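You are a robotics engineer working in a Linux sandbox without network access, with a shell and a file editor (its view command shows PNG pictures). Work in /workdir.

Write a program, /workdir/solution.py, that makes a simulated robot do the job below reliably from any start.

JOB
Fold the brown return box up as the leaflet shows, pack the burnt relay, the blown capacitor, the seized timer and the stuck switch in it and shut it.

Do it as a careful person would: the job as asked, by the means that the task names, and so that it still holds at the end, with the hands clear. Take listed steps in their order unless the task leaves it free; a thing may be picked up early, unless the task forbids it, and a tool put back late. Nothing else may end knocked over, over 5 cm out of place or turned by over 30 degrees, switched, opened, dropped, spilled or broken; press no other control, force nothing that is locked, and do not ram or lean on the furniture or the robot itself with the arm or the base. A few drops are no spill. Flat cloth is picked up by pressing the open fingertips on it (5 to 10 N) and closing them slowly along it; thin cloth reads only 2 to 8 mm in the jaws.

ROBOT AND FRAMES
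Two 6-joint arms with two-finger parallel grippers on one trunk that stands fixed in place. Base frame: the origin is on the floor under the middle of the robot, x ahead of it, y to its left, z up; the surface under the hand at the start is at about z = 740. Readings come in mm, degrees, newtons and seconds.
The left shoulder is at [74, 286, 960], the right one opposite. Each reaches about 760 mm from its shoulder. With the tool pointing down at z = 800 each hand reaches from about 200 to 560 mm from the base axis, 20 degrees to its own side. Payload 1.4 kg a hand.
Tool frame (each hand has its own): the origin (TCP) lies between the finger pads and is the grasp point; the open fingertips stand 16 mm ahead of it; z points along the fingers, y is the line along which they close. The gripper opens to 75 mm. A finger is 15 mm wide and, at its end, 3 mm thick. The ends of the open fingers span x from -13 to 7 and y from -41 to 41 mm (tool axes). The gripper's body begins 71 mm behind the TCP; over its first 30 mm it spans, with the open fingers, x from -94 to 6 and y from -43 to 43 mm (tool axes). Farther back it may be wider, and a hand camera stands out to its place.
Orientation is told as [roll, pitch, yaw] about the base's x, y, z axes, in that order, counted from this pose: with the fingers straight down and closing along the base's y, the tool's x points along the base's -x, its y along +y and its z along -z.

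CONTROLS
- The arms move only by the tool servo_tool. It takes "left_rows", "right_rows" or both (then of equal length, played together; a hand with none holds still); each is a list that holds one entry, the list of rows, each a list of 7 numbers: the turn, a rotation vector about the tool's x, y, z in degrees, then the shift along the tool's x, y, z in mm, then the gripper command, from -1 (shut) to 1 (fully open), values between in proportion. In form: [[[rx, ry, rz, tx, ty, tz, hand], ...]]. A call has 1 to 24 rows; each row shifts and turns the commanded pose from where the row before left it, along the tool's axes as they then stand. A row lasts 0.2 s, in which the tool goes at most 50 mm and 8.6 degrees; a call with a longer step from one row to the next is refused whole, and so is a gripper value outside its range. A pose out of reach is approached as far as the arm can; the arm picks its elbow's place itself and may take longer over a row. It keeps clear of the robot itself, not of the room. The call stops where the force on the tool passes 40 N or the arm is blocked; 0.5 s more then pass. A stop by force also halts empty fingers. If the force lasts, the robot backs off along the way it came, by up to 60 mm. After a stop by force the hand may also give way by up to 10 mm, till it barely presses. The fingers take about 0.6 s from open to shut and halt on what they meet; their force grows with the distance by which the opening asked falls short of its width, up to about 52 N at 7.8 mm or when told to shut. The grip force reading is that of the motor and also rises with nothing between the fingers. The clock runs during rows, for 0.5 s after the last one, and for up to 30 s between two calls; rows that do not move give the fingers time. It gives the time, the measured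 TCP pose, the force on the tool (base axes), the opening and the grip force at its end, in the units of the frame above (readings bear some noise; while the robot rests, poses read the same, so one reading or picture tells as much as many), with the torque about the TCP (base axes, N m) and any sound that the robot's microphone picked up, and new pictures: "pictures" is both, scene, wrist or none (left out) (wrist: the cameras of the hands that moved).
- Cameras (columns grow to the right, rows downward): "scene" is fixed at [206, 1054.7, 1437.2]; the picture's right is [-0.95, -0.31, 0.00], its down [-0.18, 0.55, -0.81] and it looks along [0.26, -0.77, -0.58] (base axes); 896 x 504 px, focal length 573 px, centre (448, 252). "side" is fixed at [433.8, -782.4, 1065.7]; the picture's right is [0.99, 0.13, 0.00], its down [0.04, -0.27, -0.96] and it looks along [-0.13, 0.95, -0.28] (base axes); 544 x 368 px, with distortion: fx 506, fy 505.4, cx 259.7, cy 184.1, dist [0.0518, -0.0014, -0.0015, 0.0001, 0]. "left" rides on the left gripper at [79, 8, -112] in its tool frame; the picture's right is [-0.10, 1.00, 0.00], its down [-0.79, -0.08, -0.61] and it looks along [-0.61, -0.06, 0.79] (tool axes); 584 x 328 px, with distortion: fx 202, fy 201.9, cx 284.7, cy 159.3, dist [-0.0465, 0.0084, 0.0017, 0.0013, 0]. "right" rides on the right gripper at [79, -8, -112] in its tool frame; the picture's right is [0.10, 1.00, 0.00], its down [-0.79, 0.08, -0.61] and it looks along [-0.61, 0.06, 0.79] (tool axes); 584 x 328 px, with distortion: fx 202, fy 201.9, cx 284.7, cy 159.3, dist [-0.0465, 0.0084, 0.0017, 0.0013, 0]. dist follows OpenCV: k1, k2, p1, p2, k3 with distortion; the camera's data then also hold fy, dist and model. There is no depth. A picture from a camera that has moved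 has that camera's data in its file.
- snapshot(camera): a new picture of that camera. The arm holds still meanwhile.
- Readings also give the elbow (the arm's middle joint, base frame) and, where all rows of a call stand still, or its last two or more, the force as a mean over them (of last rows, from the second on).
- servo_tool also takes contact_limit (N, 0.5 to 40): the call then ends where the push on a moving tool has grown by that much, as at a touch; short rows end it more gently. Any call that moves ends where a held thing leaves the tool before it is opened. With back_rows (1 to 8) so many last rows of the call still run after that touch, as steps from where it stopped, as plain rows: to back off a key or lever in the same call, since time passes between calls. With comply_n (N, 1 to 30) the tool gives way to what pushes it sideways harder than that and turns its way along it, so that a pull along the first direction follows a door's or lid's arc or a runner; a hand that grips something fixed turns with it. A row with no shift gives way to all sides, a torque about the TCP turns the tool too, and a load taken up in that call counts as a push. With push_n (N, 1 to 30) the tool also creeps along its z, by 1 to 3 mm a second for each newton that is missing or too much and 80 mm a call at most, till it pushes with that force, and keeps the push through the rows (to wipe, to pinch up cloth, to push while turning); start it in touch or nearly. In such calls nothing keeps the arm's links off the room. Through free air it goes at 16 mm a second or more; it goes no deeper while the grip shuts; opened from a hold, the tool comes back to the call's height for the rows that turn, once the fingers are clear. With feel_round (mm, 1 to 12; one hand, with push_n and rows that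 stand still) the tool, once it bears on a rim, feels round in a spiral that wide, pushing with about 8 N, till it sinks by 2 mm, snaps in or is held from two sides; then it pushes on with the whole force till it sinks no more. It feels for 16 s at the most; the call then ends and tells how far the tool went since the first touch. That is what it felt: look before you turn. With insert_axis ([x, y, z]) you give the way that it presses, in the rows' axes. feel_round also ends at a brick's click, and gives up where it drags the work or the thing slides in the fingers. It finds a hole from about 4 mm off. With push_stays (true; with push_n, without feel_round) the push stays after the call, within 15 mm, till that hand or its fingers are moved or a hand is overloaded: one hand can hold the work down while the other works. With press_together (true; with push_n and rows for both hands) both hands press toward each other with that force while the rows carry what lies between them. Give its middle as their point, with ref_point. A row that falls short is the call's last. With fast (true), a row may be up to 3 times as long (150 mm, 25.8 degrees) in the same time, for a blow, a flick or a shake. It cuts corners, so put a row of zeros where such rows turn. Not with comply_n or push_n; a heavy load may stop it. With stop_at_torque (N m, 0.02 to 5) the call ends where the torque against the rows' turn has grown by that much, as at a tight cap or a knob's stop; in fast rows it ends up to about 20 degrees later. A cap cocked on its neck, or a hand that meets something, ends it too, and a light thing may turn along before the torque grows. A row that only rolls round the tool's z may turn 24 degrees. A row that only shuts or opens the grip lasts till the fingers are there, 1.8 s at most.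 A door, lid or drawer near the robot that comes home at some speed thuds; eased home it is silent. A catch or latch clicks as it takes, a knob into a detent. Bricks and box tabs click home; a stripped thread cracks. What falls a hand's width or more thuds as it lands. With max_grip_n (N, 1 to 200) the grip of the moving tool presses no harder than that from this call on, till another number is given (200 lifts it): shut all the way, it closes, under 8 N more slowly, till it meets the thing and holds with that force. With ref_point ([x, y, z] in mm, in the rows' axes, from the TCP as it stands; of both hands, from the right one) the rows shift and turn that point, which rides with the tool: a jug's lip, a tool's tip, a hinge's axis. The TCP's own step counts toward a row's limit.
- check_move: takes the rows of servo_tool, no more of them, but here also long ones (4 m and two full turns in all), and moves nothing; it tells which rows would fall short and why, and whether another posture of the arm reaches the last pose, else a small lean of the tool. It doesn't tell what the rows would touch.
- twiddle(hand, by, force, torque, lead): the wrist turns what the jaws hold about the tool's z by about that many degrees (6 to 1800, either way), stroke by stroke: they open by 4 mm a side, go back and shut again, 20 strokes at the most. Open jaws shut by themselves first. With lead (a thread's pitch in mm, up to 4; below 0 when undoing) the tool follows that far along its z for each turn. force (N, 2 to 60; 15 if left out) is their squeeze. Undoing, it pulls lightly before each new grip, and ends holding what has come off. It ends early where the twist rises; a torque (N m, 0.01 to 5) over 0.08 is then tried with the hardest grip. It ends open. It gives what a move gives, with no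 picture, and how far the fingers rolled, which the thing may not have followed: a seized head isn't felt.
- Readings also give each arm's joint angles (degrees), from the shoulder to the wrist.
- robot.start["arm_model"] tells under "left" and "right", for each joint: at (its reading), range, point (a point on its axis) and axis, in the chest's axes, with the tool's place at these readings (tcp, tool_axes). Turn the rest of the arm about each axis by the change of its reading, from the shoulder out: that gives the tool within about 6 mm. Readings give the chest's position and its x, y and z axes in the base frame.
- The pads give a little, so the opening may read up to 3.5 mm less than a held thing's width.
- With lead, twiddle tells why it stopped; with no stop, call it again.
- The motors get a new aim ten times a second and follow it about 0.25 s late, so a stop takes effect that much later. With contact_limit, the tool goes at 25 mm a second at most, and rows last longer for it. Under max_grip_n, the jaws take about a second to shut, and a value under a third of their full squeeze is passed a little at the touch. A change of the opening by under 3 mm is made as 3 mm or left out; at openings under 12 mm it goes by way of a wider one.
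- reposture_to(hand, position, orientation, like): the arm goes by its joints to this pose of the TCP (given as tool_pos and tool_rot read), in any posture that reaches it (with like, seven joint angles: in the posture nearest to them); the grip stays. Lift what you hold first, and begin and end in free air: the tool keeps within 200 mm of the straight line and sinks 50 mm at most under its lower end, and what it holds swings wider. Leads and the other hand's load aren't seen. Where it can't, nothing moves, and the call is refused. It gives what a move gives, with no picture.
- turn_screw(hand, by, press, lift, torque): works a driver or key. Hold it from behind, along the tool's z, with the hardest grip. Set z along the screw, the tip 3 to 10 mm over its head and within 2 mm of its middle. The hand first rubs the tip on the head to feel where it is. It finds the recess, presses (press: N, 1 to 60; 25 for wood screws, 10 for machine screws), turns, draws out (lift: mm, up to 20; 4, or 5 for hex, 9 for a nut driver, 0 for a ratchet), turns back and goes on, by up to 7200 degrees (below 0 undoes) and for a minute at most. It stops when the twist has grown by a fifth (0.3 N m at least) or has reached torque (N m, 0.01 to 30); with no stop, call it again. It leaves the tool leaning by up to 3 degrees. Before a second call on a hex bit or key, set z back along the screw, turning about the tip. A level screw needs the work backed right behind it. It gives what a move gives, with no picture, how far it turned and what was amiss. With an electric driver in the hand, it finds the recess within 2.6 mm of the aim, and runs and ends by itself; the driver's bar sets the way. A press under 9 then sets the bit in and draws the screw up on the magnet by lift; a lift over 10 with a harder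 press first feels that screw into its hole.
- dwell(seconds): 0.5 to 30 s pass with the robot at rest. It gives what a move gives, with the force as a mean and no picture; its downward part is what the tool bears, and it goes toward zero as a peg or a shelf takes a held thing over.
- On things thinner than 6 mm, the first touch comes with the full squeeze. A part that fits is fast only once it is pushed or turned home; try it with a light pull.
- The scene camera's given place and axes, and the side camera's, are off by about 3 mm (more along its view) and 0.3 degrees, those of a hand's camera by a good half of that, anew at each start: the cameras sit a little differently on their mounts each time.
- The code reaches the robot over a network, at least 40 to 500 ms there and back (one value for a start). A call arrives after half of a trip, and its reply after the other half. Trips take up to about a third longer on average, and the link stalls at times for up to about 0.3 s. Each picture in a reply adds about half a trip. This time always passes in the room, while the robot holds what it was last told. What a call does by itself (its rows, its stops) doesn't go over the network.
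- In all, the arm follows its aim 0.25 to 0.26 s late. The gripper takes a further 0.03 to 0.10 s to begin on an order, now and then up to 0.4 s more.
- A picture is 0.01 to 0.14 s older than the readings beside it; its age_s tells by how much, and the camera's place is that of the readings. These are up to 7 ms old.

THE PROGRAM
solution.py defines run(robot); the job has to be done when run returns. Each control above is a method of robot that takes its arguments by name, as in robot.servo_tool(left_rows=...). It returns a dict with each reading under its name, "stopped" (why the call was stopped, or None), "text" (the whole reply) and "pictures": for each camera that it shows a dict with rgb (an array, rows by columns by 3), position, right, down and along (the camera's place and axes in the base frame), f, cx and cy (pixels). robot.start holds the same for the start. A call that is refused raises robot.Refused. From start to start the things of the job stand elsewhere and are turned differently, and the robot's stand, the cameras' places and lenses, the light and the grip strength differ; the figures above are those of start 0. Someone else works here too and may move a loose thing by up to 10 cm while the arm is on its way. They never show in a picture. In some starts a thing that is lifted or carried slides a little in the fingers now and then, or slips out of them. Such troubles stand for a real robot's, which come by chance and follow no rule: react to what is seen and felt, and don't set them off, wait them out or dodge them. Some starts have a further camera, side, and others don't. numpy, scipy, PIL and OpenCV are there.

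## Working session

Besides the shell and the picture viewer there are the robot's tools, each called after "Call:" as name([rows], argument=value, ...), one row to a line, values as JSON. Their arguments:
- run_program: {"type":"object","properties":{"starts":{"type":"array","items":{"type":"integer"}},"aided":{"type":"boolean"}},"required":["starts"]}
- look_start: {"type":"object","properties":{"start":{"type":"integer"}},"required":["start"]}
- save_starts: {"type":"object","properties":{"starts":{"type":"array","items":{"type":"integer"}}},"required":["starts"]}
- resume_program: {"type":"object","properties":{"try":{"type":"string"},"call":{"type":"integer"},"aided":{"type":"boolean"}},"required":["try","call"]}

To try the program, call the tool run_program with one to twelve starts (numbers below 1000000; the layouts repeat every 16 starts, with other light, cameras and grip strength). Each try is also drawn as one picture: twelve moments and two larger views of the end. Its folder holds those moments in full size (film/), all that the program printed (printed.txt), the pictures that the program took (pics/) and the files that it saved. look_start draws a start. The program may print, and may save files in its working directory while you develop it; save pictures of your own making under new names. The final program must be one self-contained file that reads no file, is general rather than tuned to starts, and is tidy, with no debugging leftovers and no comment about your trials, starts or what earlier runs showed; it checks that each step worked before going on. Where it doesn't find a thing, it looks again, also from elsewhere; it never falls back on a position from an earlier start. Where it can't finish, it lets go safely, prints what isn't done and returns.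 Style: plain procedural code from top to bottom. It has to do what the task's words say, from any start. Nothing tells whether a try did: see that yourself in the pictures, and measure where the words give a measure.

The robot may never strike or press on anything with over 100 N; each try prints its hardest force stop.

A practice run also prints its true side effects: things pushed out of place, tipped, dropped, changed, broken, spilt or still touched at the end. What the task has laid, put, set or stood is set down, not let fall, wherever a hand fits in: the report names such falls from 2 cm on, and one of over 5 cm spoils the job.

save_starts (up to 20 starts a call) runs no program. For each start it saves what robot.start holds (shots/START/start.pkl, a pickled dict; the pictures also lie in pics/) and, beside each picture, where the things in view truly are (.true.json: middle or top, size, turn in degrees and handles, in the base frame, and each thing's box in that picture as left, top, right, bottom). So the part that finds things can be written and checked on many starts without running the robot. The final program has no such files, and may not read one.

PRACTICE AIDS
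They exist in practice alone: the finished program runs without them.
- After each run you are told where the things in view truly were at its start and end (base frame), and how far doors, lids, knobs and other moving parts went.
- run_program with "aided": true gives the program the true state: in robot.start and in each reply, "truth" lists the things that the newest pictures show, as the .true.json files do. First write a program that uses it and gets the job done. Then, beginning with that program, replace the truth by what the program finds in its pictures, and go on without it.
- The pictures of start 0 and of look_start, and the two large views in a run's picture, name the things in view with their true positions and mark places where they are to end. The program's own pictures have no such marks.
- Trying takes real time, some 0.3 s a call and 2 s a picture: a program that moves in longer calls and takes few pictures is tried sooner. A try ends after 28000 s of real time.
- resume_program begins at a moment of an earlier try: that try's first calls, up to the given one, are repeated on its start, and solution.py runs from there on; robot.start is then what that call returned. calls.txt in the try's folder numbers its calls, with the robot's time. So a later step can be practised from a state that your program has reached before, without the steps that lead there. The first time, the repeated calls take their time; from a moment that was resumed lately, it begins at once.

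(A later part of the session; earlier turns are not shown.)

```bash
cd /workdir; sed -n 1,400p p/e_fold.py
```

```text
# ---------------------------------------------------------------- ways of handling the card

def crease(middle, out, up=UP):
    """A crease by a point of it, the way out along its flat panel, and the way in which that folds."""
    return SimpleNamespace(middle=middle, out=out, up=up, axis=np.cross(out, up), swing=np.eye(3))


def ray(K, a):
    return K.out * cos(a) + K.up * sin(a)


def arc(K, a, r):
    return K.middle + r * ray(K, a)


def polar(K, point):
    x, y = np.array([K.out, K.up]) @ (point - K.middle)
    return wrap(heading((x, y)) - 90) + 90, np.hypot(x, y)


def poise(hand, u, v, toward, work, lean=26, above=60):
    """Brings a hand over a point that it is to hold down, and the other to its place, axes and opening for work."""
    place = at(u, v, 3)
    R = across(hand, place, toward, lean, toward)
    R = swing_to_reach(hand, toward, [(place + 90 * UP, R), (place + 30 * toward, R)]) @ R
    go_both(**{hand: (place + above * UP, R, 0), OTHER[hand]: work})
    look(hand)
    return at(u, v, 3), R


def take_wall(hand, u, v, R, newtons):
    """Grips a side wall. Gives the tool axes that it is held with."""
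    before = S.heading
    go(hand, at(u, v, 28) - 50 * R[:, 2], R, 40)
    look(hand)
    place, R = at(u, v, 28), turn(UP, S.heading - before) @ R
    ahead = lag(hand)
    move(hand, [to(place + ahead - 35 * R[:, 2], R), to(place + ahead)], step=15)
    settle(hand, place)
    if not 0.8 < grip(hand, newtons) < 5 or tip(hand)[2] > place[2] + 10:
        raise Trouble('the %s hand missed the side wall' % hand)
    return R


def walls_up():
    return [side for side in HANDS[::-1] if fold(side + ' side') > 70]


def slide(station):
    """Draws the box over the table by a side wall."""
    for hand, side, v in product(HANDS[::-1], walls_up(), (0, -35, 35)):
        point, R = np.array([91.5 * SIGN[side], v]), across(hand, at(91.5 * SIGN[side], v), S.U)
        path = sliding_path(point, R, station)
        if all(reaches(hand, place + z * UP, Q) for place, Q in path for z in (0, 60)):
            break
    else:
        raise Trouble('the box is out of reach')
    rest(OTHER[hand])
    path = sliding_path(point, take_wall(hand, *point, R, 30), station)
    ahead = lag(hand) * UP
    move(hand, [to(place + ahead, Q) for place, Q in path[1:]], step=16, swing=5)
    settle(hand, path[-1][0])
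    held = opening(hand) > 0.8
    release(hand, 30, 55 * UP)
    believe(np.r_[station[:2], S.fit[2:FOLDS], station[2], S.fit[FOLDS + 1:]])
    if not held:
        raise Trouble('the box slipped from the %s hand' % hand)
    look(hand, 14, 5)


def sliding_path(point, R, station):
    """Places and axes for a hand that holds a point (u, v) of the box while that goes to a station."""
    change = station - box_pose()
    change[2] = wrap(change[2])
    return [(np.array([*placed(box_pose() + k * change, point), S.origin[2] + 28]), turn(UP, k * change[2]) @ R)
            for k in np.linspace(0, 1, 7)]


def bring(station):
    """Gets the box to a station unless it is there."""
    for _ in range(3):
        if misplaced(box_pose(), station) < 1.5:
            return
        slide(station) if walls_up() else push_blank()
    raise Trouble('the box would not go into place')


def finger(hand, K, a):
    """Tool axes for pushing a panel over with the shut fingers. They turn with it, so as to bear on its edge."""
    return turn(K.axis, -np.interp(a, [36, 65, 100, 130], [48, 20, -6, 12])) @ K.swing @ across(hand, K.middle, K.out)


def sweeping_start(hand, K, length, pitch=0):
    """Sets the swing that a hand needs all through folding a panel. Gives the place, axes and opening to start at."""
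    for swing in sorted(range(-40, 41, 5), key=abs):
        K.swing = turn(S.U, pitch) @ turn(K.out, swing)
        if all(reaches(hand, arc(K, a, length + r), finger(hand, K, a)) for a, r in ((8, 25), (35, 70), (100, 0), (160, 25))):
            return arc(K, 0, length + 28) + 65 * UP, finger(hand, K, 0), 0
    raise Trouble('the %s hand cannot reach its work' % hand)


def get_under(hand, K, length, depth, height):
    """Feels for the table beside a panel, then slips the shut fingertips under its edge, a little above the table."""
    R, ahead = finger(hand, K, 0), lag(hand) * [1, 1, 0]
    spot = arc(K, 0, length + 22) + ahead
    move(hand, [to(spot + 15 * UP), pressing(hand, spot, R, -3 * UP)], step=14)
    K.middle[2] = tip(hand)[2]
    move(hand, [to(arc(K, 0, length + 22) + ahead + 12 * UP, R), to(arc(K, 0, length + 4) + height * UP),
                to(arc(K, 0, length - depth - 5) + height * UP)], step=12)


def push_round(hand, K, a, r, lever, peak, push):
    """Pushes a panel on round its crease, from the angle a and the radius r. Gives these anew, and the push it took.

    The arm is soft, so it is led ahead of the panel; the holding hand tells how far the card gives way."""
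    middle, held, sink = K.middle, tip(OTHER[hand]), 0
    for _ in range(14):
        b = min(a + 30, peak + 4)
        radius = lever if b > 90 else r + np.clip(lever - max(60 - b, 0) / 7 - r, -5.5, 10)
        place, onward = K.middle + radius * (cos(b) * K.out + sin(min(b, 80)) * UP), ray(K, np.clip(b + 90, 126, 173))
        move(hand, [pressing(hand, place - sink * UP, finger(hand, K, b), push * onward)], step=20)
        push = np.clip(push + 0.11 * (place - tip(hand)) @ onward, 1, 12)
        sink = np.clip(sink + 0.6 * (tip(hand) - place)[2], 0, 6) * (b > 60)
        K.middle = middle + K.out * (K.out @ (tip(OTHER[hand]) - held))
        a, r = polar(K, tip(hand))
        if a > peak - 8 or r > lever + 22:
            break
    return a, r, push


def press_flat(hand, K, lever, push, press):
    """Presses down a panel that leans over. Tells whether it went, as the finger may slide down its face instead."""
    start, R = tip(hand), finger(hand, K, 165)
    move(hand, [pressing(hand, arc(K, b, lever), R, (push + share * (press - push)) * ray(K, b + 92))
                for b, share in ((135, 0.1), (152, 0.3), (165, 1))], step=14)
    return K.out @ (start - tip(hand)) > 5


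def sweep(hand, K, length, stands, press):
    """Folds a panel that stands at an angle on round its crease, presses it flat if told to, and lets it come back."""
    push, lever = 3.8 if stands < 40 else 1.5, length - 12 - 3 * (45 < stands < 75)
    peak = np.interp(stands, [58, 70], [122, 108]) if press else 100
    K.middle[2] += 0.65 * min(S.origin[2] + 1.5 - K.middle[2], 0)
    a, r, push = push_round(hand, K, *polar(K, tip(hand)), lever, peak, push)
    if a > 60 and r > length + 1:
        path = [to(tip(hand) + 45 * UP, finger(hand, K, a))]
    else:
        if press and a > 90:
            for left in (2, 1, 0):
                if press_flat(hand, K, lever, push, press) or not left:
                    break
                K.middle = K.middle - 6 * K.out
                push = push_round(hand, K, 70, lever, lever, 122, 0.8 * push)[2]
            a = 165
        path = [to(arc(K, b, lever), finger(hand, K, a)) for b in np.linspace(a, 0.42 * a, 5)]
        path.append(to(arc(K, 0.42 * a, length + 25)))
    move(hand, path + [to(K.middle + 35 * K.out + 105 * UP)], step=20)


def rock(end):
    """Gives the front wall (end -1) or the back wall (1) its first bend by rocking the tray over that crease."""
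    for hand, s in product(HANDS[::-1], (-1, 1)):
        R = turn(S.U, 24 * end) @ across(hand, at(91.5 * s, 35 * end), S.U)
        if all(reaches(hand, *rocked(91.5 * s, end, R, a)) for a in (-8, 0, 58)):
            break
    else:
        raise Trouble('the box is out of reach')
    rest(OTHER[hand])
    R = take_wall(hand, 91.5 * s, 35 * end, R, 50)
    move(hand, [pressing(hand, *rocked(91.5 * s, end, R, a), -9 * min(1, a / 14) * UP) for a in (14, 28, 42, 55)], step=20)
    move(hand, [to(*rocked(91.5 * s, end, R, a)) for a in (36, 18, 0)], step=20)
    release(hand, 30, -55 * R[:, 2])


def rocked(u, end, R, a):
    T, pivot = turn(S.U, -a * end), at(0, 81.6 * end)
    return pivot + T @ (at(u, 35 * end, 28) - pivot), T @ R


# ---------------------------------------------------------------- the sides and their ears

def edge_axes(hand, K, lean, corner):
    """Tool axes for lifting the blank's far edge; with corner, that end of the fingertip is lowest and leads."""
    R, end = across(hand, arc(K, 0, 212), K.out, lean), S.V * np.sign(corner)
    return turn(np.cross(UP, end), abs(corner)) @ turn(np.cross(K.out, end), abs(corner)) @ R if corner else R


def lift_edge(hand, K, R, push):
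    """Lifts the flat blank by its edge, which clings to a finger's pad. Tells whether that held."""
    ref = pad(R, K.out, 70)
    spot = arc(K, 0, 247) + lag(hand) * [1, 1, 0]
    move(hand, [to(spot + 18 * UP, R), pressing(hand, spot, R, -4 * UP, ref)], ref, step=14)
    K.middle[2] = tip(hand, ref)[2]
    move(hand, [pressing(hand, arc(K, 0, 232), R, -n * K.out - 5 * UP, ref) for n in (3, push)], ref, step=10)
    r, path = polar(K, tip(hand, ref))[1], []
    for a in (0, 3, 6, 10, 16, 25, 35, 45, 56, 42, 28):
        Q = turn(K.axis, np.interp(a, [0, 35, 56], [0, 24.5, 31])) @ R
        Q = swing_to_reach(hand, Q[:, 1], [(arc(K, a, r - 40), Q)], ref, 70) @ Q
        path.append(pressing(hand, arc(K, a, r), Q, ray(K, a + 90) - push * ray(K, a), ref))
    for part in (path[:6], path[6:9]):
        move(hand, part, ref, step=20)
        if polar(K, tip(hand, ref))[1] < r - 4.5 * push:
            move(hand, [to(arc(K, 25, r + 30), R), to(arc(K, 0, 250) + 50 * UP)], ref)
            return False
    move(hand, path[9:] + [to(arc(K, 27, r + 22), R), to(arc(K, 22, r + 50))], ref)
    return True


def bend_side(side):
    """Gives a side wall its first bend: one hand holds it down, the other tilts the rest of the blank up."""
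    s, hand, name = SIGN[side], OTHER[side], side + ' side'
    bring(FLAT_STATION)
    inward = -s * S.U
    R = across(hand, at(-120 * s, 0), inward, 5)
    pin(side, *poise(side, 116 * s, 20, inward, (at(-120 * s, 0, 60), R, 70), 35, 45), 20, 3 * inward)
    look(hand)
    K = crease(at(91.5 * s, 0), -s * S.U)
    for lean, corner, push in ((5, 7, 6), (5, -7, 6), (16, 0, 6), (10, 7, 9), (10, -7, 9)):
        if lift_edge(hand, K, edge_axes(hand, K, lean, s * corner), push):
            break
    unpin(side)
    expect(name, 16)
    look(side, 14, 4, [(name, 0, 36)] + [(hand + ' side', 0, 50)] * creased(hand + ' side'))
    if fold(name) < 6:
        raise Trouble('the %s did not bend' % name)


def raise_side(side):
    """Folds a side wall far over, so that it springs back to upright."""
    s, holder, name = SIGN[side], OTHER[side], side + ' side'
    bring(FLAT_STATION)
    for press, enough in ((31, 86.5), (33, 86), (35, 85.5), (35, 84.5), (35, 80)):
        K = crease(at(91.5 * s, 0, 1.5), s * S.U)
        pin(holder, *poise(holder, -40 * s, 0, K.out, sweeping_start(side, K, 49)), 22, 4 * K.out)
        look(side)
        K.middle = at(91.5 * s, 0, 1.5)
        get_under(side, K, 49, 10, 3)
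        sweep(side, K, 49, fold(name), press)
        unpin(holder)
        expect(name, 86)
        for end in ('front', 'back'):
            expect('%s %s ear' % (side, end), -25)
        go(holder, at(25 * s, -20, 105), upright(S.heading))
        look(holder, unsure=[(name, 0, 112), (side + ' front ear', -60, 10), (side + ' back ear', -60, 10)])
        if fold(name) > enough:
            return
    raise Trouble('the %s does not stand' % name)


def ear_crease(side, end):
    s = SIGN[side]
    K = crease(at(91.5 * s, 78.3 * end, 28), end * S.V, -s * S.U)
    K.swing = swing_to_reach(side, S.U, [(arc(K, a, 42) + 52 * UP, ear_axes(K, a)) for a in (-30, 0, 50)])
    return K


def ear_axes(K, a):
    return turn(K.axis, a) @ K.swing @ upright(S.heading)


def swing_ear(hand, K, start):
    """Grips an ear and turns it inward."""
    R, ahead = ear_axes(K, max(start, -30)), lag(hand)
    move(hand, [to(arc(K, start, 38) + ahead + 35 * UP, R, 50), to(arc(K, start, 38) + ahead)], step=15)
    if 0.8 < grip(hand, 25) < 5:
        move(hand, [pressing(hand, arc(K, a, 38), ear_axes(K, a), 1.5 * ray(K, a + 90))
                    for a in np.linspace(max(start, -30), 68, 8)[1:]], step=12)
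    release(hand, 30, 45 * UP)


def pinch_ear(hand, K, start, lead):
    """Pushes an ear on round with one finger, and pinches it flat against its side wall.

    The finger widens upward, so it meets the ear by lead nearer to the crease than its tip is."""
    R = ear_axes(K, 0)
    ref = pad(R, K.up, 60)
    path = [pressing(hand, arc(K, a, np.interp(a, [start, 70], [50 - lead, 35])) + lead * K.out - 2 * UP, R,
                     (a > start) * 1.5 * ray(K, a + 90), ref) for a in np.linspace(start, 130, 7)]
    move(hand, [to(path[0][0] + 45 * UP, R, 60)], ref, step=30)
    move(hand, path, ref, step=14)
    flat = K.middle - 31 * K.out + 2 * K.up - 3 * UP
    move(hand, [to(flat + lag(hand) * [0.5, 0.5, 0], R, 0, 5), to(None, rows=2)], max_grip_n=30)
    away = flat + 8 * K.up + (42 + lead) * K.out
    move(hand, [to(flat + 8 * K.up + 6 * K.out, R, 50, 3), to(away), to(away + 50 * UP)], step=18)


def fold_ear(side, end):
    s, holder, name = SIGN[side], OTHER[side], side + (' back ear' if end > 0 else ' front ear')
    bring(FLAT_STATION)
    K = ear_crease(side, end)
    work = arc(K, fold(name), 38) + 48 * UP, ear_axes(K, np.clip(fold(name), -30, 0)), 50
    pin(holder, *poise(holder, -42 * s, -25 * end, s * S.U, work))
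    look(side, unsure=[(name, -60, 100)])
    if fold(name) < 10:
        swing_ear(side, ear_crease(side, end), fold(name))
        expect(name, 30)
        look(side, unsure=[(name, -60, 100)])
    if fold(name) >= 5:
        pinch_ear(side, ear_crease(side, end), fold(name) - (35 if end > 0 else 50), 7 if end > 0 else 23)
        expect(name, 88)
        look(side, unsure=[(name, -60, 100)])
    unpin(holder)
    if fold(name) < 80:
        raise Trouble('the %s does not stay in' % name)


# ---------------------------------------------------------------- the front wall

def straddling(K, v, z, gap, lean, push, down, rows=0):
    """A waypoint with the right hand's outer fingertip at v and z from the front crease, pushing in and down."""
    place = K.middle - v * K.out + (z - 1.5) * UP + gap / 2 * (UP * sin(lean) - K.out * cos(lean))
    return pressing('right', place, across('right', K.middle, K.out, lean), -push * K.out - down * UP, TIP, gap, rows)


def stand_front():
    """Holds the floor down and stands the front wall up, with the right hand's jaws astride it. Gives its crease."""
    K = crease(at(0, -81.7, 1.5), -S.V)
    R = across('right', K.middle, K.out, 50)
    swing = swing_to_reach('right', UP, [(arc(K, 0, 135) + z * UP, R) for z in (0, 70)])
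    R = swing @ R
    pin('left', *poise('left', -10, 16, K.out, (arc(K, 0, 130) + 70 * UP, R, 0), 30, 70), 20, 3 * K.out)
    look('right', 14, 1.5, [('front wall', 0, 60)] + [('wall top', 0, 70), ('inner wall', 0, 90)] * creased('wall top'))
    if fold('front wall') < 6:
        raise Trouble('the front wall did not bend')
    K = crease(at(0, -81.7, 1.5), -S.V)
    K.swing = swing
    poses = (-90, 22, 0, 0), (-50, 24, 1.5, 0), (-25, 29, 2, 0), (-10, 33, 3, 1)
    if fold('wall top') < 20:
        get_under('right', K, 102, 10, 8)
        move('right', [pressing('right', arc(K, a, np.interp(a, [45, 70], [93, 86])), R,
                                1.8 * ray(K, a + 90) - (a < 50) * 1.5 * ray(K, a)) for a in range(20, 71, 10)], step=14)
        poses = (-60, 40, 1.5, 0), (-36, 44, 2, 0), (-18, 42, 3, 1)
    move('right', [straddling(K, v, z, 56, 50, push, down, 2) for v, z, push, down in (*poses, (-3, 36, 4, 2))],
         step=10, max_grip_n=200)
    return K


def roll_front(K):
    """Rolls the inner wall down over the ears, between the fingers. Gives a place to hold the doubled wall at."""
    for name, angle in (('front wall', 52), ('wall top', 56), ('inner wall', 32)):
        expect(name, angle)
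    for push in (4, 7, 9):
        move('right', [straddling(K, -3, 35, 46, 36, push, 3)], step=10)
        for z, gap, lean, down in ((34, 34, 32, 5), (33, 28, 22, 9), (30, 28, 0, 12), (16, 28, 0, 12), (12, 28, 0, 18)):
            if lean or tip('right')[2] > K.middle[2] + 15:
                move('right', [straddling(K, -3, z, gap, lean, push - np.interp(z, [16, 33], [2, 0]), down, 3)], step=10)
        if tip('right')[2] < K.middle[2] + 32:
            break
        move('right', [straddling(K, -20, 52, 46, 0, 0, 0), straddling(K, -20, 32, 56, 50, 0, 0),
                       straddling(K, -3, 32, 56, 50, 5, 1)], step=12)
    else:
        raise Trouble('the inner wall would not go down')
    for gap in (22, 16, 10):
        move('right', [straddling(K, -3, 12, gap, 0, 1, 0, 2)])
    if not 6.5 < grip('right', 25) < 12:
        raise Trouble('the inner wall did not roll in')
    wall = tip('right') * [1, 1, 0] + ((K.middle[2] + S.origin[2]) / 2 + 25) * UP
    release('right', 20, wall - tip('right'))
    return wall


def seat_tabs(wall):
    """Holds the doubled wall lightly and pushes it down till both tabs have clicked, then presses its top square."""
    R = across('right', wall, S.V)
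    for u, squeeze, push in ((0, 9, 30), (0, 14, 35), (40, 12, 33), (-40, 12, 33)):
        if S.clicks < 2:
            move('right', [to(wall + u * S.U + lag('right'), R)], step=15)
            grip('right', squeeze)
            ahead = lag('right') * [1, 1, 0]
            move('right', [pressing('right', tip('right') + ahead - 0.25 * push * UP, R, -push * UP)], step=5)
            move('right', [to(tip('right') + ahead, R), to(None, gap=20)], step=15)
    release('right', 22 if S.clicks > 1 else 60, 70 * UP)
    unpin('left')
    rest('left')
    if S.clicks < 2:
        raise Trouble('the tabs did not click into their slots')
    for name in ('front wall', 'wall top', 'inner wall', 'left front ear', 'right front ear', 'left side', 'right side'):
        expect(name, 90)
    top, R = wall + 2 * S.V + 28 * UP, across('right', wall, S.U)
    move('right', [to(top + 18 * UP, R, 40)])
    settle('right', top + 12 * UP)
    ahead = lag('right') * [1, 1, 0]
    move('right', [to(top + ahead), pressing('right', top + ahead, R, -34 * UP)], step=5)
    move('right', [to(top + ahead, R), to(top + 45 * UP)], step=20)


def fold_front():
    bring(MAIN_STATION)
    if fold('front wall') < 10:
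        rock(-1)
        expect('front wall', 22)
    S.clicks = 0
    seat_tabs(roll_front(stand_front()))
    look('right', 14, 4)


# ---------------------------------------------------------------- the lid
```

```bash
cd /workdir; sed -n 400,742p p/e_fold.py
```

```text
def bend_back():
    """Bends the back wall a little, so that the lid floats over the table."""
    bring(MAIN_STATION)
    rock(1)
    expect('back wall', 16)
    expect('lid', 1)
    go('right', at(0, 20, 110), upright(S.heading), 75)
    look('right', 14, 4, [('back wall', 0, 36)] + [(side + ' back ear', 60, 100) for side in HANDS])
    if fold('back wall') < 8:
        for side in HANDS:
            if fold(side + ' back ear') < 84:
                fold_ear(side, 1)
        raise Trouble('the back wall did not bend')


def fold_on_lid(hand, name, u, v, out, length, press, pitch):
    """Gets under a panel of the floating lid, holds the lid down with the other hand and folds the panel."""
    holder = OTHER[hand]
    K = crease(at(u, v, 1.5), out)
    held = poise(holder, -u / 6, 192, out, sweeping_start(hand, K, length, pitch), above=85)
    look(hand)
    K.middle = at(u, v, 1.5)
    get_under(hand, K, length, 20, 8)
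    move(hand, [pressing(hand, arc(K, 0, length - 21) + lag(hand) * [1, 1, 0], finger(hand, K, 0), -7 * UP - 1.5 * out)], step=12)
    pin(holder, *held, 22, 4 * out)
    if press:       # the softer the wrist has shown itself at the table, the farther it trails its reading
        K.middle -= out * np.clip(3 + 0.5 * in_box(K.middle)[2], 0, 7)
    sweep(hand, K, length, fold(name), press)
    unpin(holder)
    expect(name, 90 if press else 50)
    if press:
        place, R = at(0, 160, 105), across(holder, S.origin, out, 12, out)
        go(holder, place, swing_to_reach(holder, out, [(place, R)]) @ R)
    look(holder if press else hand, 10, 3, [(name, 0, 112), ('back wall', 0, 36)])


def fold_wing(side):
    for _ in range(3):
        bring(WING_STATIONS[side])
        fold_on_lid(side, side + ' wing', 86.7 * SIGN[side], 220, SIGN[side] * S.U, 42, 15, 18)
        if fold(side + ' wing') > 85:
            return
    if fold(side + ' wing') < 78:
        raise Trouble('the %s wing does not stand' % side)


def fold_flap():
    """Folds the flap only so far that it stays springy and will hold the lid shut."""
    for _ in range(3):
        bring(MAIN_STATION)
        fold_on_lid('left', 'flap', 0, 283.7, S.V, 40, 0, 0)
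        if fold('flap') > 37:
            return
    raise Trouble('the flap did not fold')


def behind_lid(wall, lid, r, off):
    """The point off the lid's outer face, r from its crease, with the back wall and the lid at these angles."""
    return on_panel('lid', 0, 130.4 + r, -off, {'back wall': wall, 'lid': lid})


def raise_back():
    bring(MAIN_STATION)
    R = across('left', at(0, 200), S.V, 50)
    pin('right', *poise('right', 0, 5, S.V, (at(0, 350, 90), R, 0), 18, 75))
    look('left', unsure=[('back wall', 0, 56)])
    wall, lid = fold('back wall'), fold('lid')
    under = behind_lid(wall, lid, 125, 18)
    under[2] = max(under[2], TABLE + 3)
    move('left', [to(under + 70 * S.V), to(under)], step=20)
    move('left', [to(behind_lid(wall + (90 - wall) * k, lid, 120, 12 - 9 * k)) for k in (0.2, 0.4, 0.6, 0.8, 1)]
         + [to(behind_lid(90, *point)) for point in ((lid, 120, 25), (0, 25, 25), (0, 20, 3), (0, 20, -18))], step=20)
    move('left', [to(at(0, 150, 80)), to(at(0, 280, 90))])
    unpin('right')
    expect('back wall', 30)
    expect('lid', 3)
    look('right', 14, 4, [('back wall', 10, 70), ('lid', 0, 36)])
    if fold('back wall') < 21:
        raise Trouble('the back wall did not come up')


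# ---------------------------------------------------------------- packing and shutting

SLOTS = ((38, 32), (-38, 32), (38, -27), (-38, -27))


def in_tray(place):
    return np.all(np.abs(in_box(place)[:2]) < (90, 80))


def parts_in_box():
    """Where in the box the right hand's camera sees parts."""
    go('right', at(-10, -15, 95), upright(0, 5), 75)
    view = look('right')
    return [in_box(part.place) for part in parts_near(righted(view, S.fit[3:6]), S.origin, 100, PART_TOP + 3)
            if in_tray(part.place)]


def pack_part(part):
    slot = max(SLOTS, key=lambda slot: min(apart(np.array([*slot, 0]), S.packed), 50))
    goal = at(*slot, 3)
    taken = take_part(part, [(goal, S.heading - 90, 25)], S.spots)
    if not taken:
        S.spots.append(part.place)
    elif taken[1] is not goal:
        if put_down(*taken, 65):
            S.spots.append(taken[1])
    elif carry(taken[0], at(*slot, S.level + 68), taken[2], S.level + 68):
        look(taken[0])
        if put_down(taken[0], at(*slot, 3), taken[2], 0):
            S.packed.append(np.array([*slot, 0]))


def pack():
    bring(MAIN_STATION)
    rest('left')
    S.room_at = lambda place: off_blank(place, box_pose()) > 40
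    S.spots, S.parked, S.surveys = sorted(S.spots + S.parked, key=lambda spot: spot[0]), [], 0
    for _ in range(24):
        if not S.spots or len(S.packed) >= len(PARTS) and not S.surveys:
            if len(parts_in_box()) >= len(PARTS) or len(S.packed) >= len(PARTS) and S.surveys:
                return
            S.spots = [spot for spot in survey() if not in_tray(spot)]
            continue
        spot = S.spots.pop()
        seen = [part for part in inspect(spot) if not in_tray(part.place)]
        if seen and not (in_tray(spot) and apart(seen[0].place, S.spots) < 30):
            S.spots = [spot for spot in S.spots if apart(spot, [seen[0].place]) > 30]
            if len(S.packed) >= len(PARTS):
                S.packed = parts_in_box()
            pack_part(seen[0])
        elif in_tray(spot):
            S.packed.append(in_box(spot))
    raise Trouble('only %d of the parts are in the box' % len(S.packed))


def move_both(left, right, step, **options):
    """Moves the end of the left hand's lower finger, its jaws wide open, and the middle of the right hand's tips."""
    low = pad(S.command['left'][1], S.V, 75)
    play({'left': spread('left', left, low, step, 8), 'right': spread('right', right, TIP, step, 8)}, **options)


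def backing(place, lean, push=0, down=0, rows=0):
    """A waypoint with the left hand's lower fingertip at a place behind the box, pushing forward and down."""
    L = facing('left', lean)
    return pressing('left', place, L, -push * S.V - down * UP, pad(L, S.V, 75), 75, rows)


def tucking(place, lean, gap, push=0, down=0, rows=0, side=1):
    """A waypoint with the right hand's upper (side 1) or lower fingertip at a place, pushing back and down."""
    R = facing('right', lean)
    return pressing('right', place - R @ (pad(R, side * S.V, gap) - TIP), R, push * S.V - down * UP, TIP, gap, rows)


def facing(hand, lean):
    """Tool axes with the tips swung toward the box and outward, set right by the turn that the hand was seen to be off."""
    R = across(hand, S.origin, -SIGN[hand] * S.V, lean)
    return Rotation.from_rotvec(np.radians(S.askew[hand])).as_matrix() @ turn(R[:, 1], -23) @ R


def finger_end(hand, side):
    return tip(hand, pad(read_pose(hand)[1], side, opening(hand)))


def stand_back():
    """The left hand's open jaws stand the back wall up against the tray, which the right hand stops.

    Gives the place where the lower finger bears on that wall."""
    R = across('right', at(0, -80), -S.V, 45)
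    go_both((at(0, 350, 55), facing('left', 54), 75), (at(0, -140, 75), R, 0))
    look('right', unsure=[('back wall', 10, 90), ('lid', -12, 80), ('flap', 0, 76)])
    stop = at(0, -86, 28) + lag('right')
    look('left')
    move_both([backing(at(0, 285, 14), 54)], [to(stop - 25 * S.V), to(stop)], 15)
    move_both([backing(at(0, v, z), 54, push, down) for v, z, push, down in ((160, 30, 2, 0), (110, 35, 3, 1), (83, 35, 7, 1))],
              [pressing('right', stop, R, 4 * S.V, rows=10)], 14)
    back = np.minimum(finger_end('left', S.V), [np.inf, np.inf, S.origin[2] + 37])
    move_both([backing(back, 41, 5, 2, 4)], [to(None)], 14)
    move_both([backing(back, 41, 1.5, 2.5, 3)], [to(stop, R, rows=3), to(stop - 50 * S.V + 20 * UP)], 25)
    expect('back wall', 90)
    return back


def tip_lid(back, lean):
    """Leans the left hand till its upper finger holds the lid at the angle for tucking the flap. Gives that lean."""
    R = across('right', S.origin, -S.V, 65)
    for _ in range(5):
        move_both([backing(back, lean, 1.5, 2.5, 3)], [to(at(-30, -140, 70), turn(R[:, 1], -10) @ R, 75)], 25)
        expect('lid', 65)
        look('right', unsure=[('lid', 38, 84), ('flap', 0, 76)])
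        if abs(fold('lid') - 65) < 4:
            return lean
        lean += np.clip(fold('lid') - 65, -9, 9)
    raise Trouble('the lid would not lean over')


def curl_flap(back, lean):
    """Folds a flap that stands out too straight, by pushing on its edge with the flank of the shut fingers."""
    R, edge = across('right', at(0, -80), -S.V, 0), on_panel('flap', 0, 324)
    start, end = edge - 28 * S.V - 24 * UP, on_panel('flap', 0, 324, -4, {'flap': 100}) - 8 * UP
    move('right', [to(start - 20 * S.V, R, 0), to(start)], step=20)
    for share, push in ((0.4, 2), (0.7, 6), (0.9, 9), (0.3, 0)):
        move_both([backing(back, lean, max(push, 1.5), 2.5, 3)],
                  [pressing('right', start + share * (end - start), R, push * (S.V - 0.15 * UP), rows=3)], 12)
    move('right', [to(start - 20 * S.V)])
    expect('flap', 52)


def tuck_flap(back, lean):
    """The right hand's upper finger folds the flap in till its lower one meets the front wall, then lowers it behind that."""
    lid, flap, ahead = fold('lid'), fold('flap'), lag('right')
    touch = on_panel('flap', 0, 283.7 + 28, -1.5)
    move('right', [tucking(touch + ahead + share * (14 * UP - 12 * S.V), 75, 60) for share in (2, 0)], step=12)
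    for share, push in ((0.3, 1.5), (0.6, 3), (0.85, 6), (1, 11)):
        place = on_panel('flap', 0, 283.7 + 28, -1.5, {'lid': lid + share * (67 - lid), 'flap': flap + share * (102 - flap)})
        move_both([backing(back, lean, max(push, 2), 2.5, 3)], [tucking(place, 75, 60, push, 0.7, 3)], 12)
    if not flap_is_folded():
        move_both([backing(back, lean, 1.5, 2.5, 4)], [tucking(touch - 30 * S.V, 75, 60, rows=4)], 15)
        raise Trouble('the finger slid off the flap')
    lower = finger_end('right', -S.V)
    for angle, height in ((71, 75), (75, 65), (80, 57)):
        span = 15.5, max(height - in_box(finger_end('right', -S.V))[2], 16)
        jaws = heading(span), np.hypot(*span)
        move_both([backing(back, lean + lid - angle, 10, 2.5, 3)], [tucking(lower, *jaws, 10, 1.5, 3, -1)], 12)
    upper = finger_end('right', S.V)
    move_both([backing(back, lean + lid - 86, 3, 4, 4)], [tucking(upper, *jaws, 1.5, 1, 4)], 15)
    move_both([backing(back, lean + lid - 91, 2, 6, 4)],
              [tucking(upper - 25 * S.V + 3 * UP, *jaws, rows=4), to(upper - 45 * S.V + 50 * UP)], 15)
    believe(np.r_[at(0, np.clip(in_box(lower)[1] + 78, -15, 15)), S.fit[3:]])


def flap_is_folded():
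    """Whether the flap points down at the front wall, unless the right hand's camera plainly shows otherwise."""
    view, unsure = take_view('right'), [('flap', 20, 120), ('lid', 56, 86)]
    fit = fit_view(view, 8, 1.5, unsure)
    return support(view, fit)[2] < 0.8 or sum(fit[FOLDS + NAMES.index(name)] for name, _, _ in unsure) > 135


def lid_is_shut():
    """Whether a picture from the front shows the lid shut rather than in one of the ways that it springs open."""
    move('right', [tucking(at(0, -190, 120), 55, 75)])
    view, fits = take_view('right'), []
    for angles in ((90, 90, 90), (88, 64, 30), (65, 54, 50), (50, 53, 50)):
        for name, angle in zip(('back wall', 'lid', 'flap'), angles):
            expect(name, angle)
        unsure = [(name, fold(name) - 10, fold(name) + 4) for name in ('lid', 'back wall', 'flap')]
        fits.append(fit_view(view, 14, 4, unsure))
    fit = max(fits, key=lambda fit: merit(view, fit))
    if support(view, fit)[2] < 0.75:
        return False
    adopt(fit, unsure)
    return fold('lid') + fold('back wall') > 172


def shut_lid():
    if misplaced(box_pose(), MAIN_STATION) > 4:
        bring(MAIN_STATION)
    back = stand_back()
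    lean = tip_lid(back, 41)
    if fold('flap') < 45 or S.attempt and fold('flap') < 52:
        curl_flap(back, lean)
        lean = tip_lid(back, lean)
    tuck_flap(back, lean)
    R, rim = across('right', at(0, -65), S.V), at(0, -65, 52)
    go('right', rim + 45 * UP, R, 24, clear=0)
    ahead = lag('right') * [1, 1, 0]
    move('right', [to(rim + ahead), pressing('right', rim + ahead, R, -10 * UP)], step=8)
    back = finger_end('left', S.V)
    move_both([backing(back + 5 * S.V + 5 * UP, 20), backing(back + 40 * S.V + 70 * UP, 30)], [to(None)], 15)
    move('right', [to(rim + ahead, R), to(rim + 20 * UP, rows=3), to(rim + 60 * UP - 30 * S.V)], step=15)
    rest('left')
    if not lid_is_shut():
        expect('flap', 55)
        raise Trouble('the lid does not stay shut')


# ---------------------------------------------------------------- the job

STEPS = [('find the box', first_look), ('clear the table', clear_table),
         ('bend the left side', bend_side, 'left'), ('bend the right side', bend_side, 'right'),
         ('raise the left side', raise_side, 'left'), ('raise the right side', raise_side, 'right'),
         ('fold in the right front ear', fold_ear, 'right', -1), ('fold in the left front ear', fold_ear, 'left', -1),
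         ('fold in the right back ear', fold_ear, 'right', 1), ('fold in the left back ear', fold_ear, 'left', 1),
         ('fold the front wall', fold_front), ('bend the back wall', bend_back),
         ('fold the right wing', fold_wing, 'right'), ('fold the left wing', fold_wing, 'left'),
         ('fold the flap', fold_flap), ('raise the back wall', raise_back),
         ('pack the parts', pack), ('shut the lid', shut_lid)]
ATTEMPTS = 4


def begin(robot):
    S.robot, S.reply = robot, robot.start
    S.command = {hand: read_pose(hand) for hand in HANDS}
    S.gap = {hand: opening(hand) for hand in HANDS}
    S.twist, S.pinned, S.carrying, S.changed = dict.fromkeys(HANDS, 0), {}, None, []
    S.camera, S.compared, S.offset = 'scene', set(), {camera: np.zeros(3) for camera in ('scene', *HANDS)}
    S.creased, S.askew = np.zeros(len(PANELS), bool), dict.fromkeys(HANDS, np.zeros(3))
    S.spots, S.parked, S.packed, S.missed, S.surveys, S.clicks = [], [], [], [], 0, 0
    S.first_views = [make_view(camera, robot.start['pictures'][camera]) for camera in ('scene', *HANDS)]
    believe(np.r_[430, 130, TABLE, np.zeros(3 + len(PANELS))])


def let_go():
    """Sets down what is carried, and draws both hands back from the box."""
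    if S.carrying:
        S.spots.append(S.carrying[1])
        put_down(*S.carrying, 68)
    for hand in sorted(HANDS, key=lambda hand: hand in S.pinned):
        if hand in S.pinned:
            unpin(hand)
        elif tip(hand)[2] < TABLE + 70:
            move(hand, [to(tip(hand), read_pose(hand)[1])])
            release(hand, np.clip(opening(hand) + 12, 25, 75), -70 * read_pose(hand)[1][:, 2])


def carry_out(what, step, *arguments):
    """Does a step, and starts it anew after trouble. Tells whether it got done."""
    S.changed, S.former, S.margin = [], S.fit.copy(), 10
    for S.attempt in range(ATTEMPTS):
        try:
            if S.attempt:
                let_go()
                find_again()
            step(*arguments)
            return True
        except (Trouble, S.robot.Refused) as trouble:
            print('Trouble when trying to %s: %s.' % (what, trouble))
    return False


def run(robot):
    begin(robot)
    todo = list(STEPS)
    while todo and carry_out(*todo[0]):
        todo.pop(0)
    try:
        let_go()
        for hand in HANDS:
            rest(hand)
    except (Trouble, robot.Refused) as trouble:
        print('The hands could not be drawn back: %s.' % trouble)
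    print('Not done: %s.' % ', '.join(step[0] for step in todo) if todo else 'The box is folded, packed and shut.')
```

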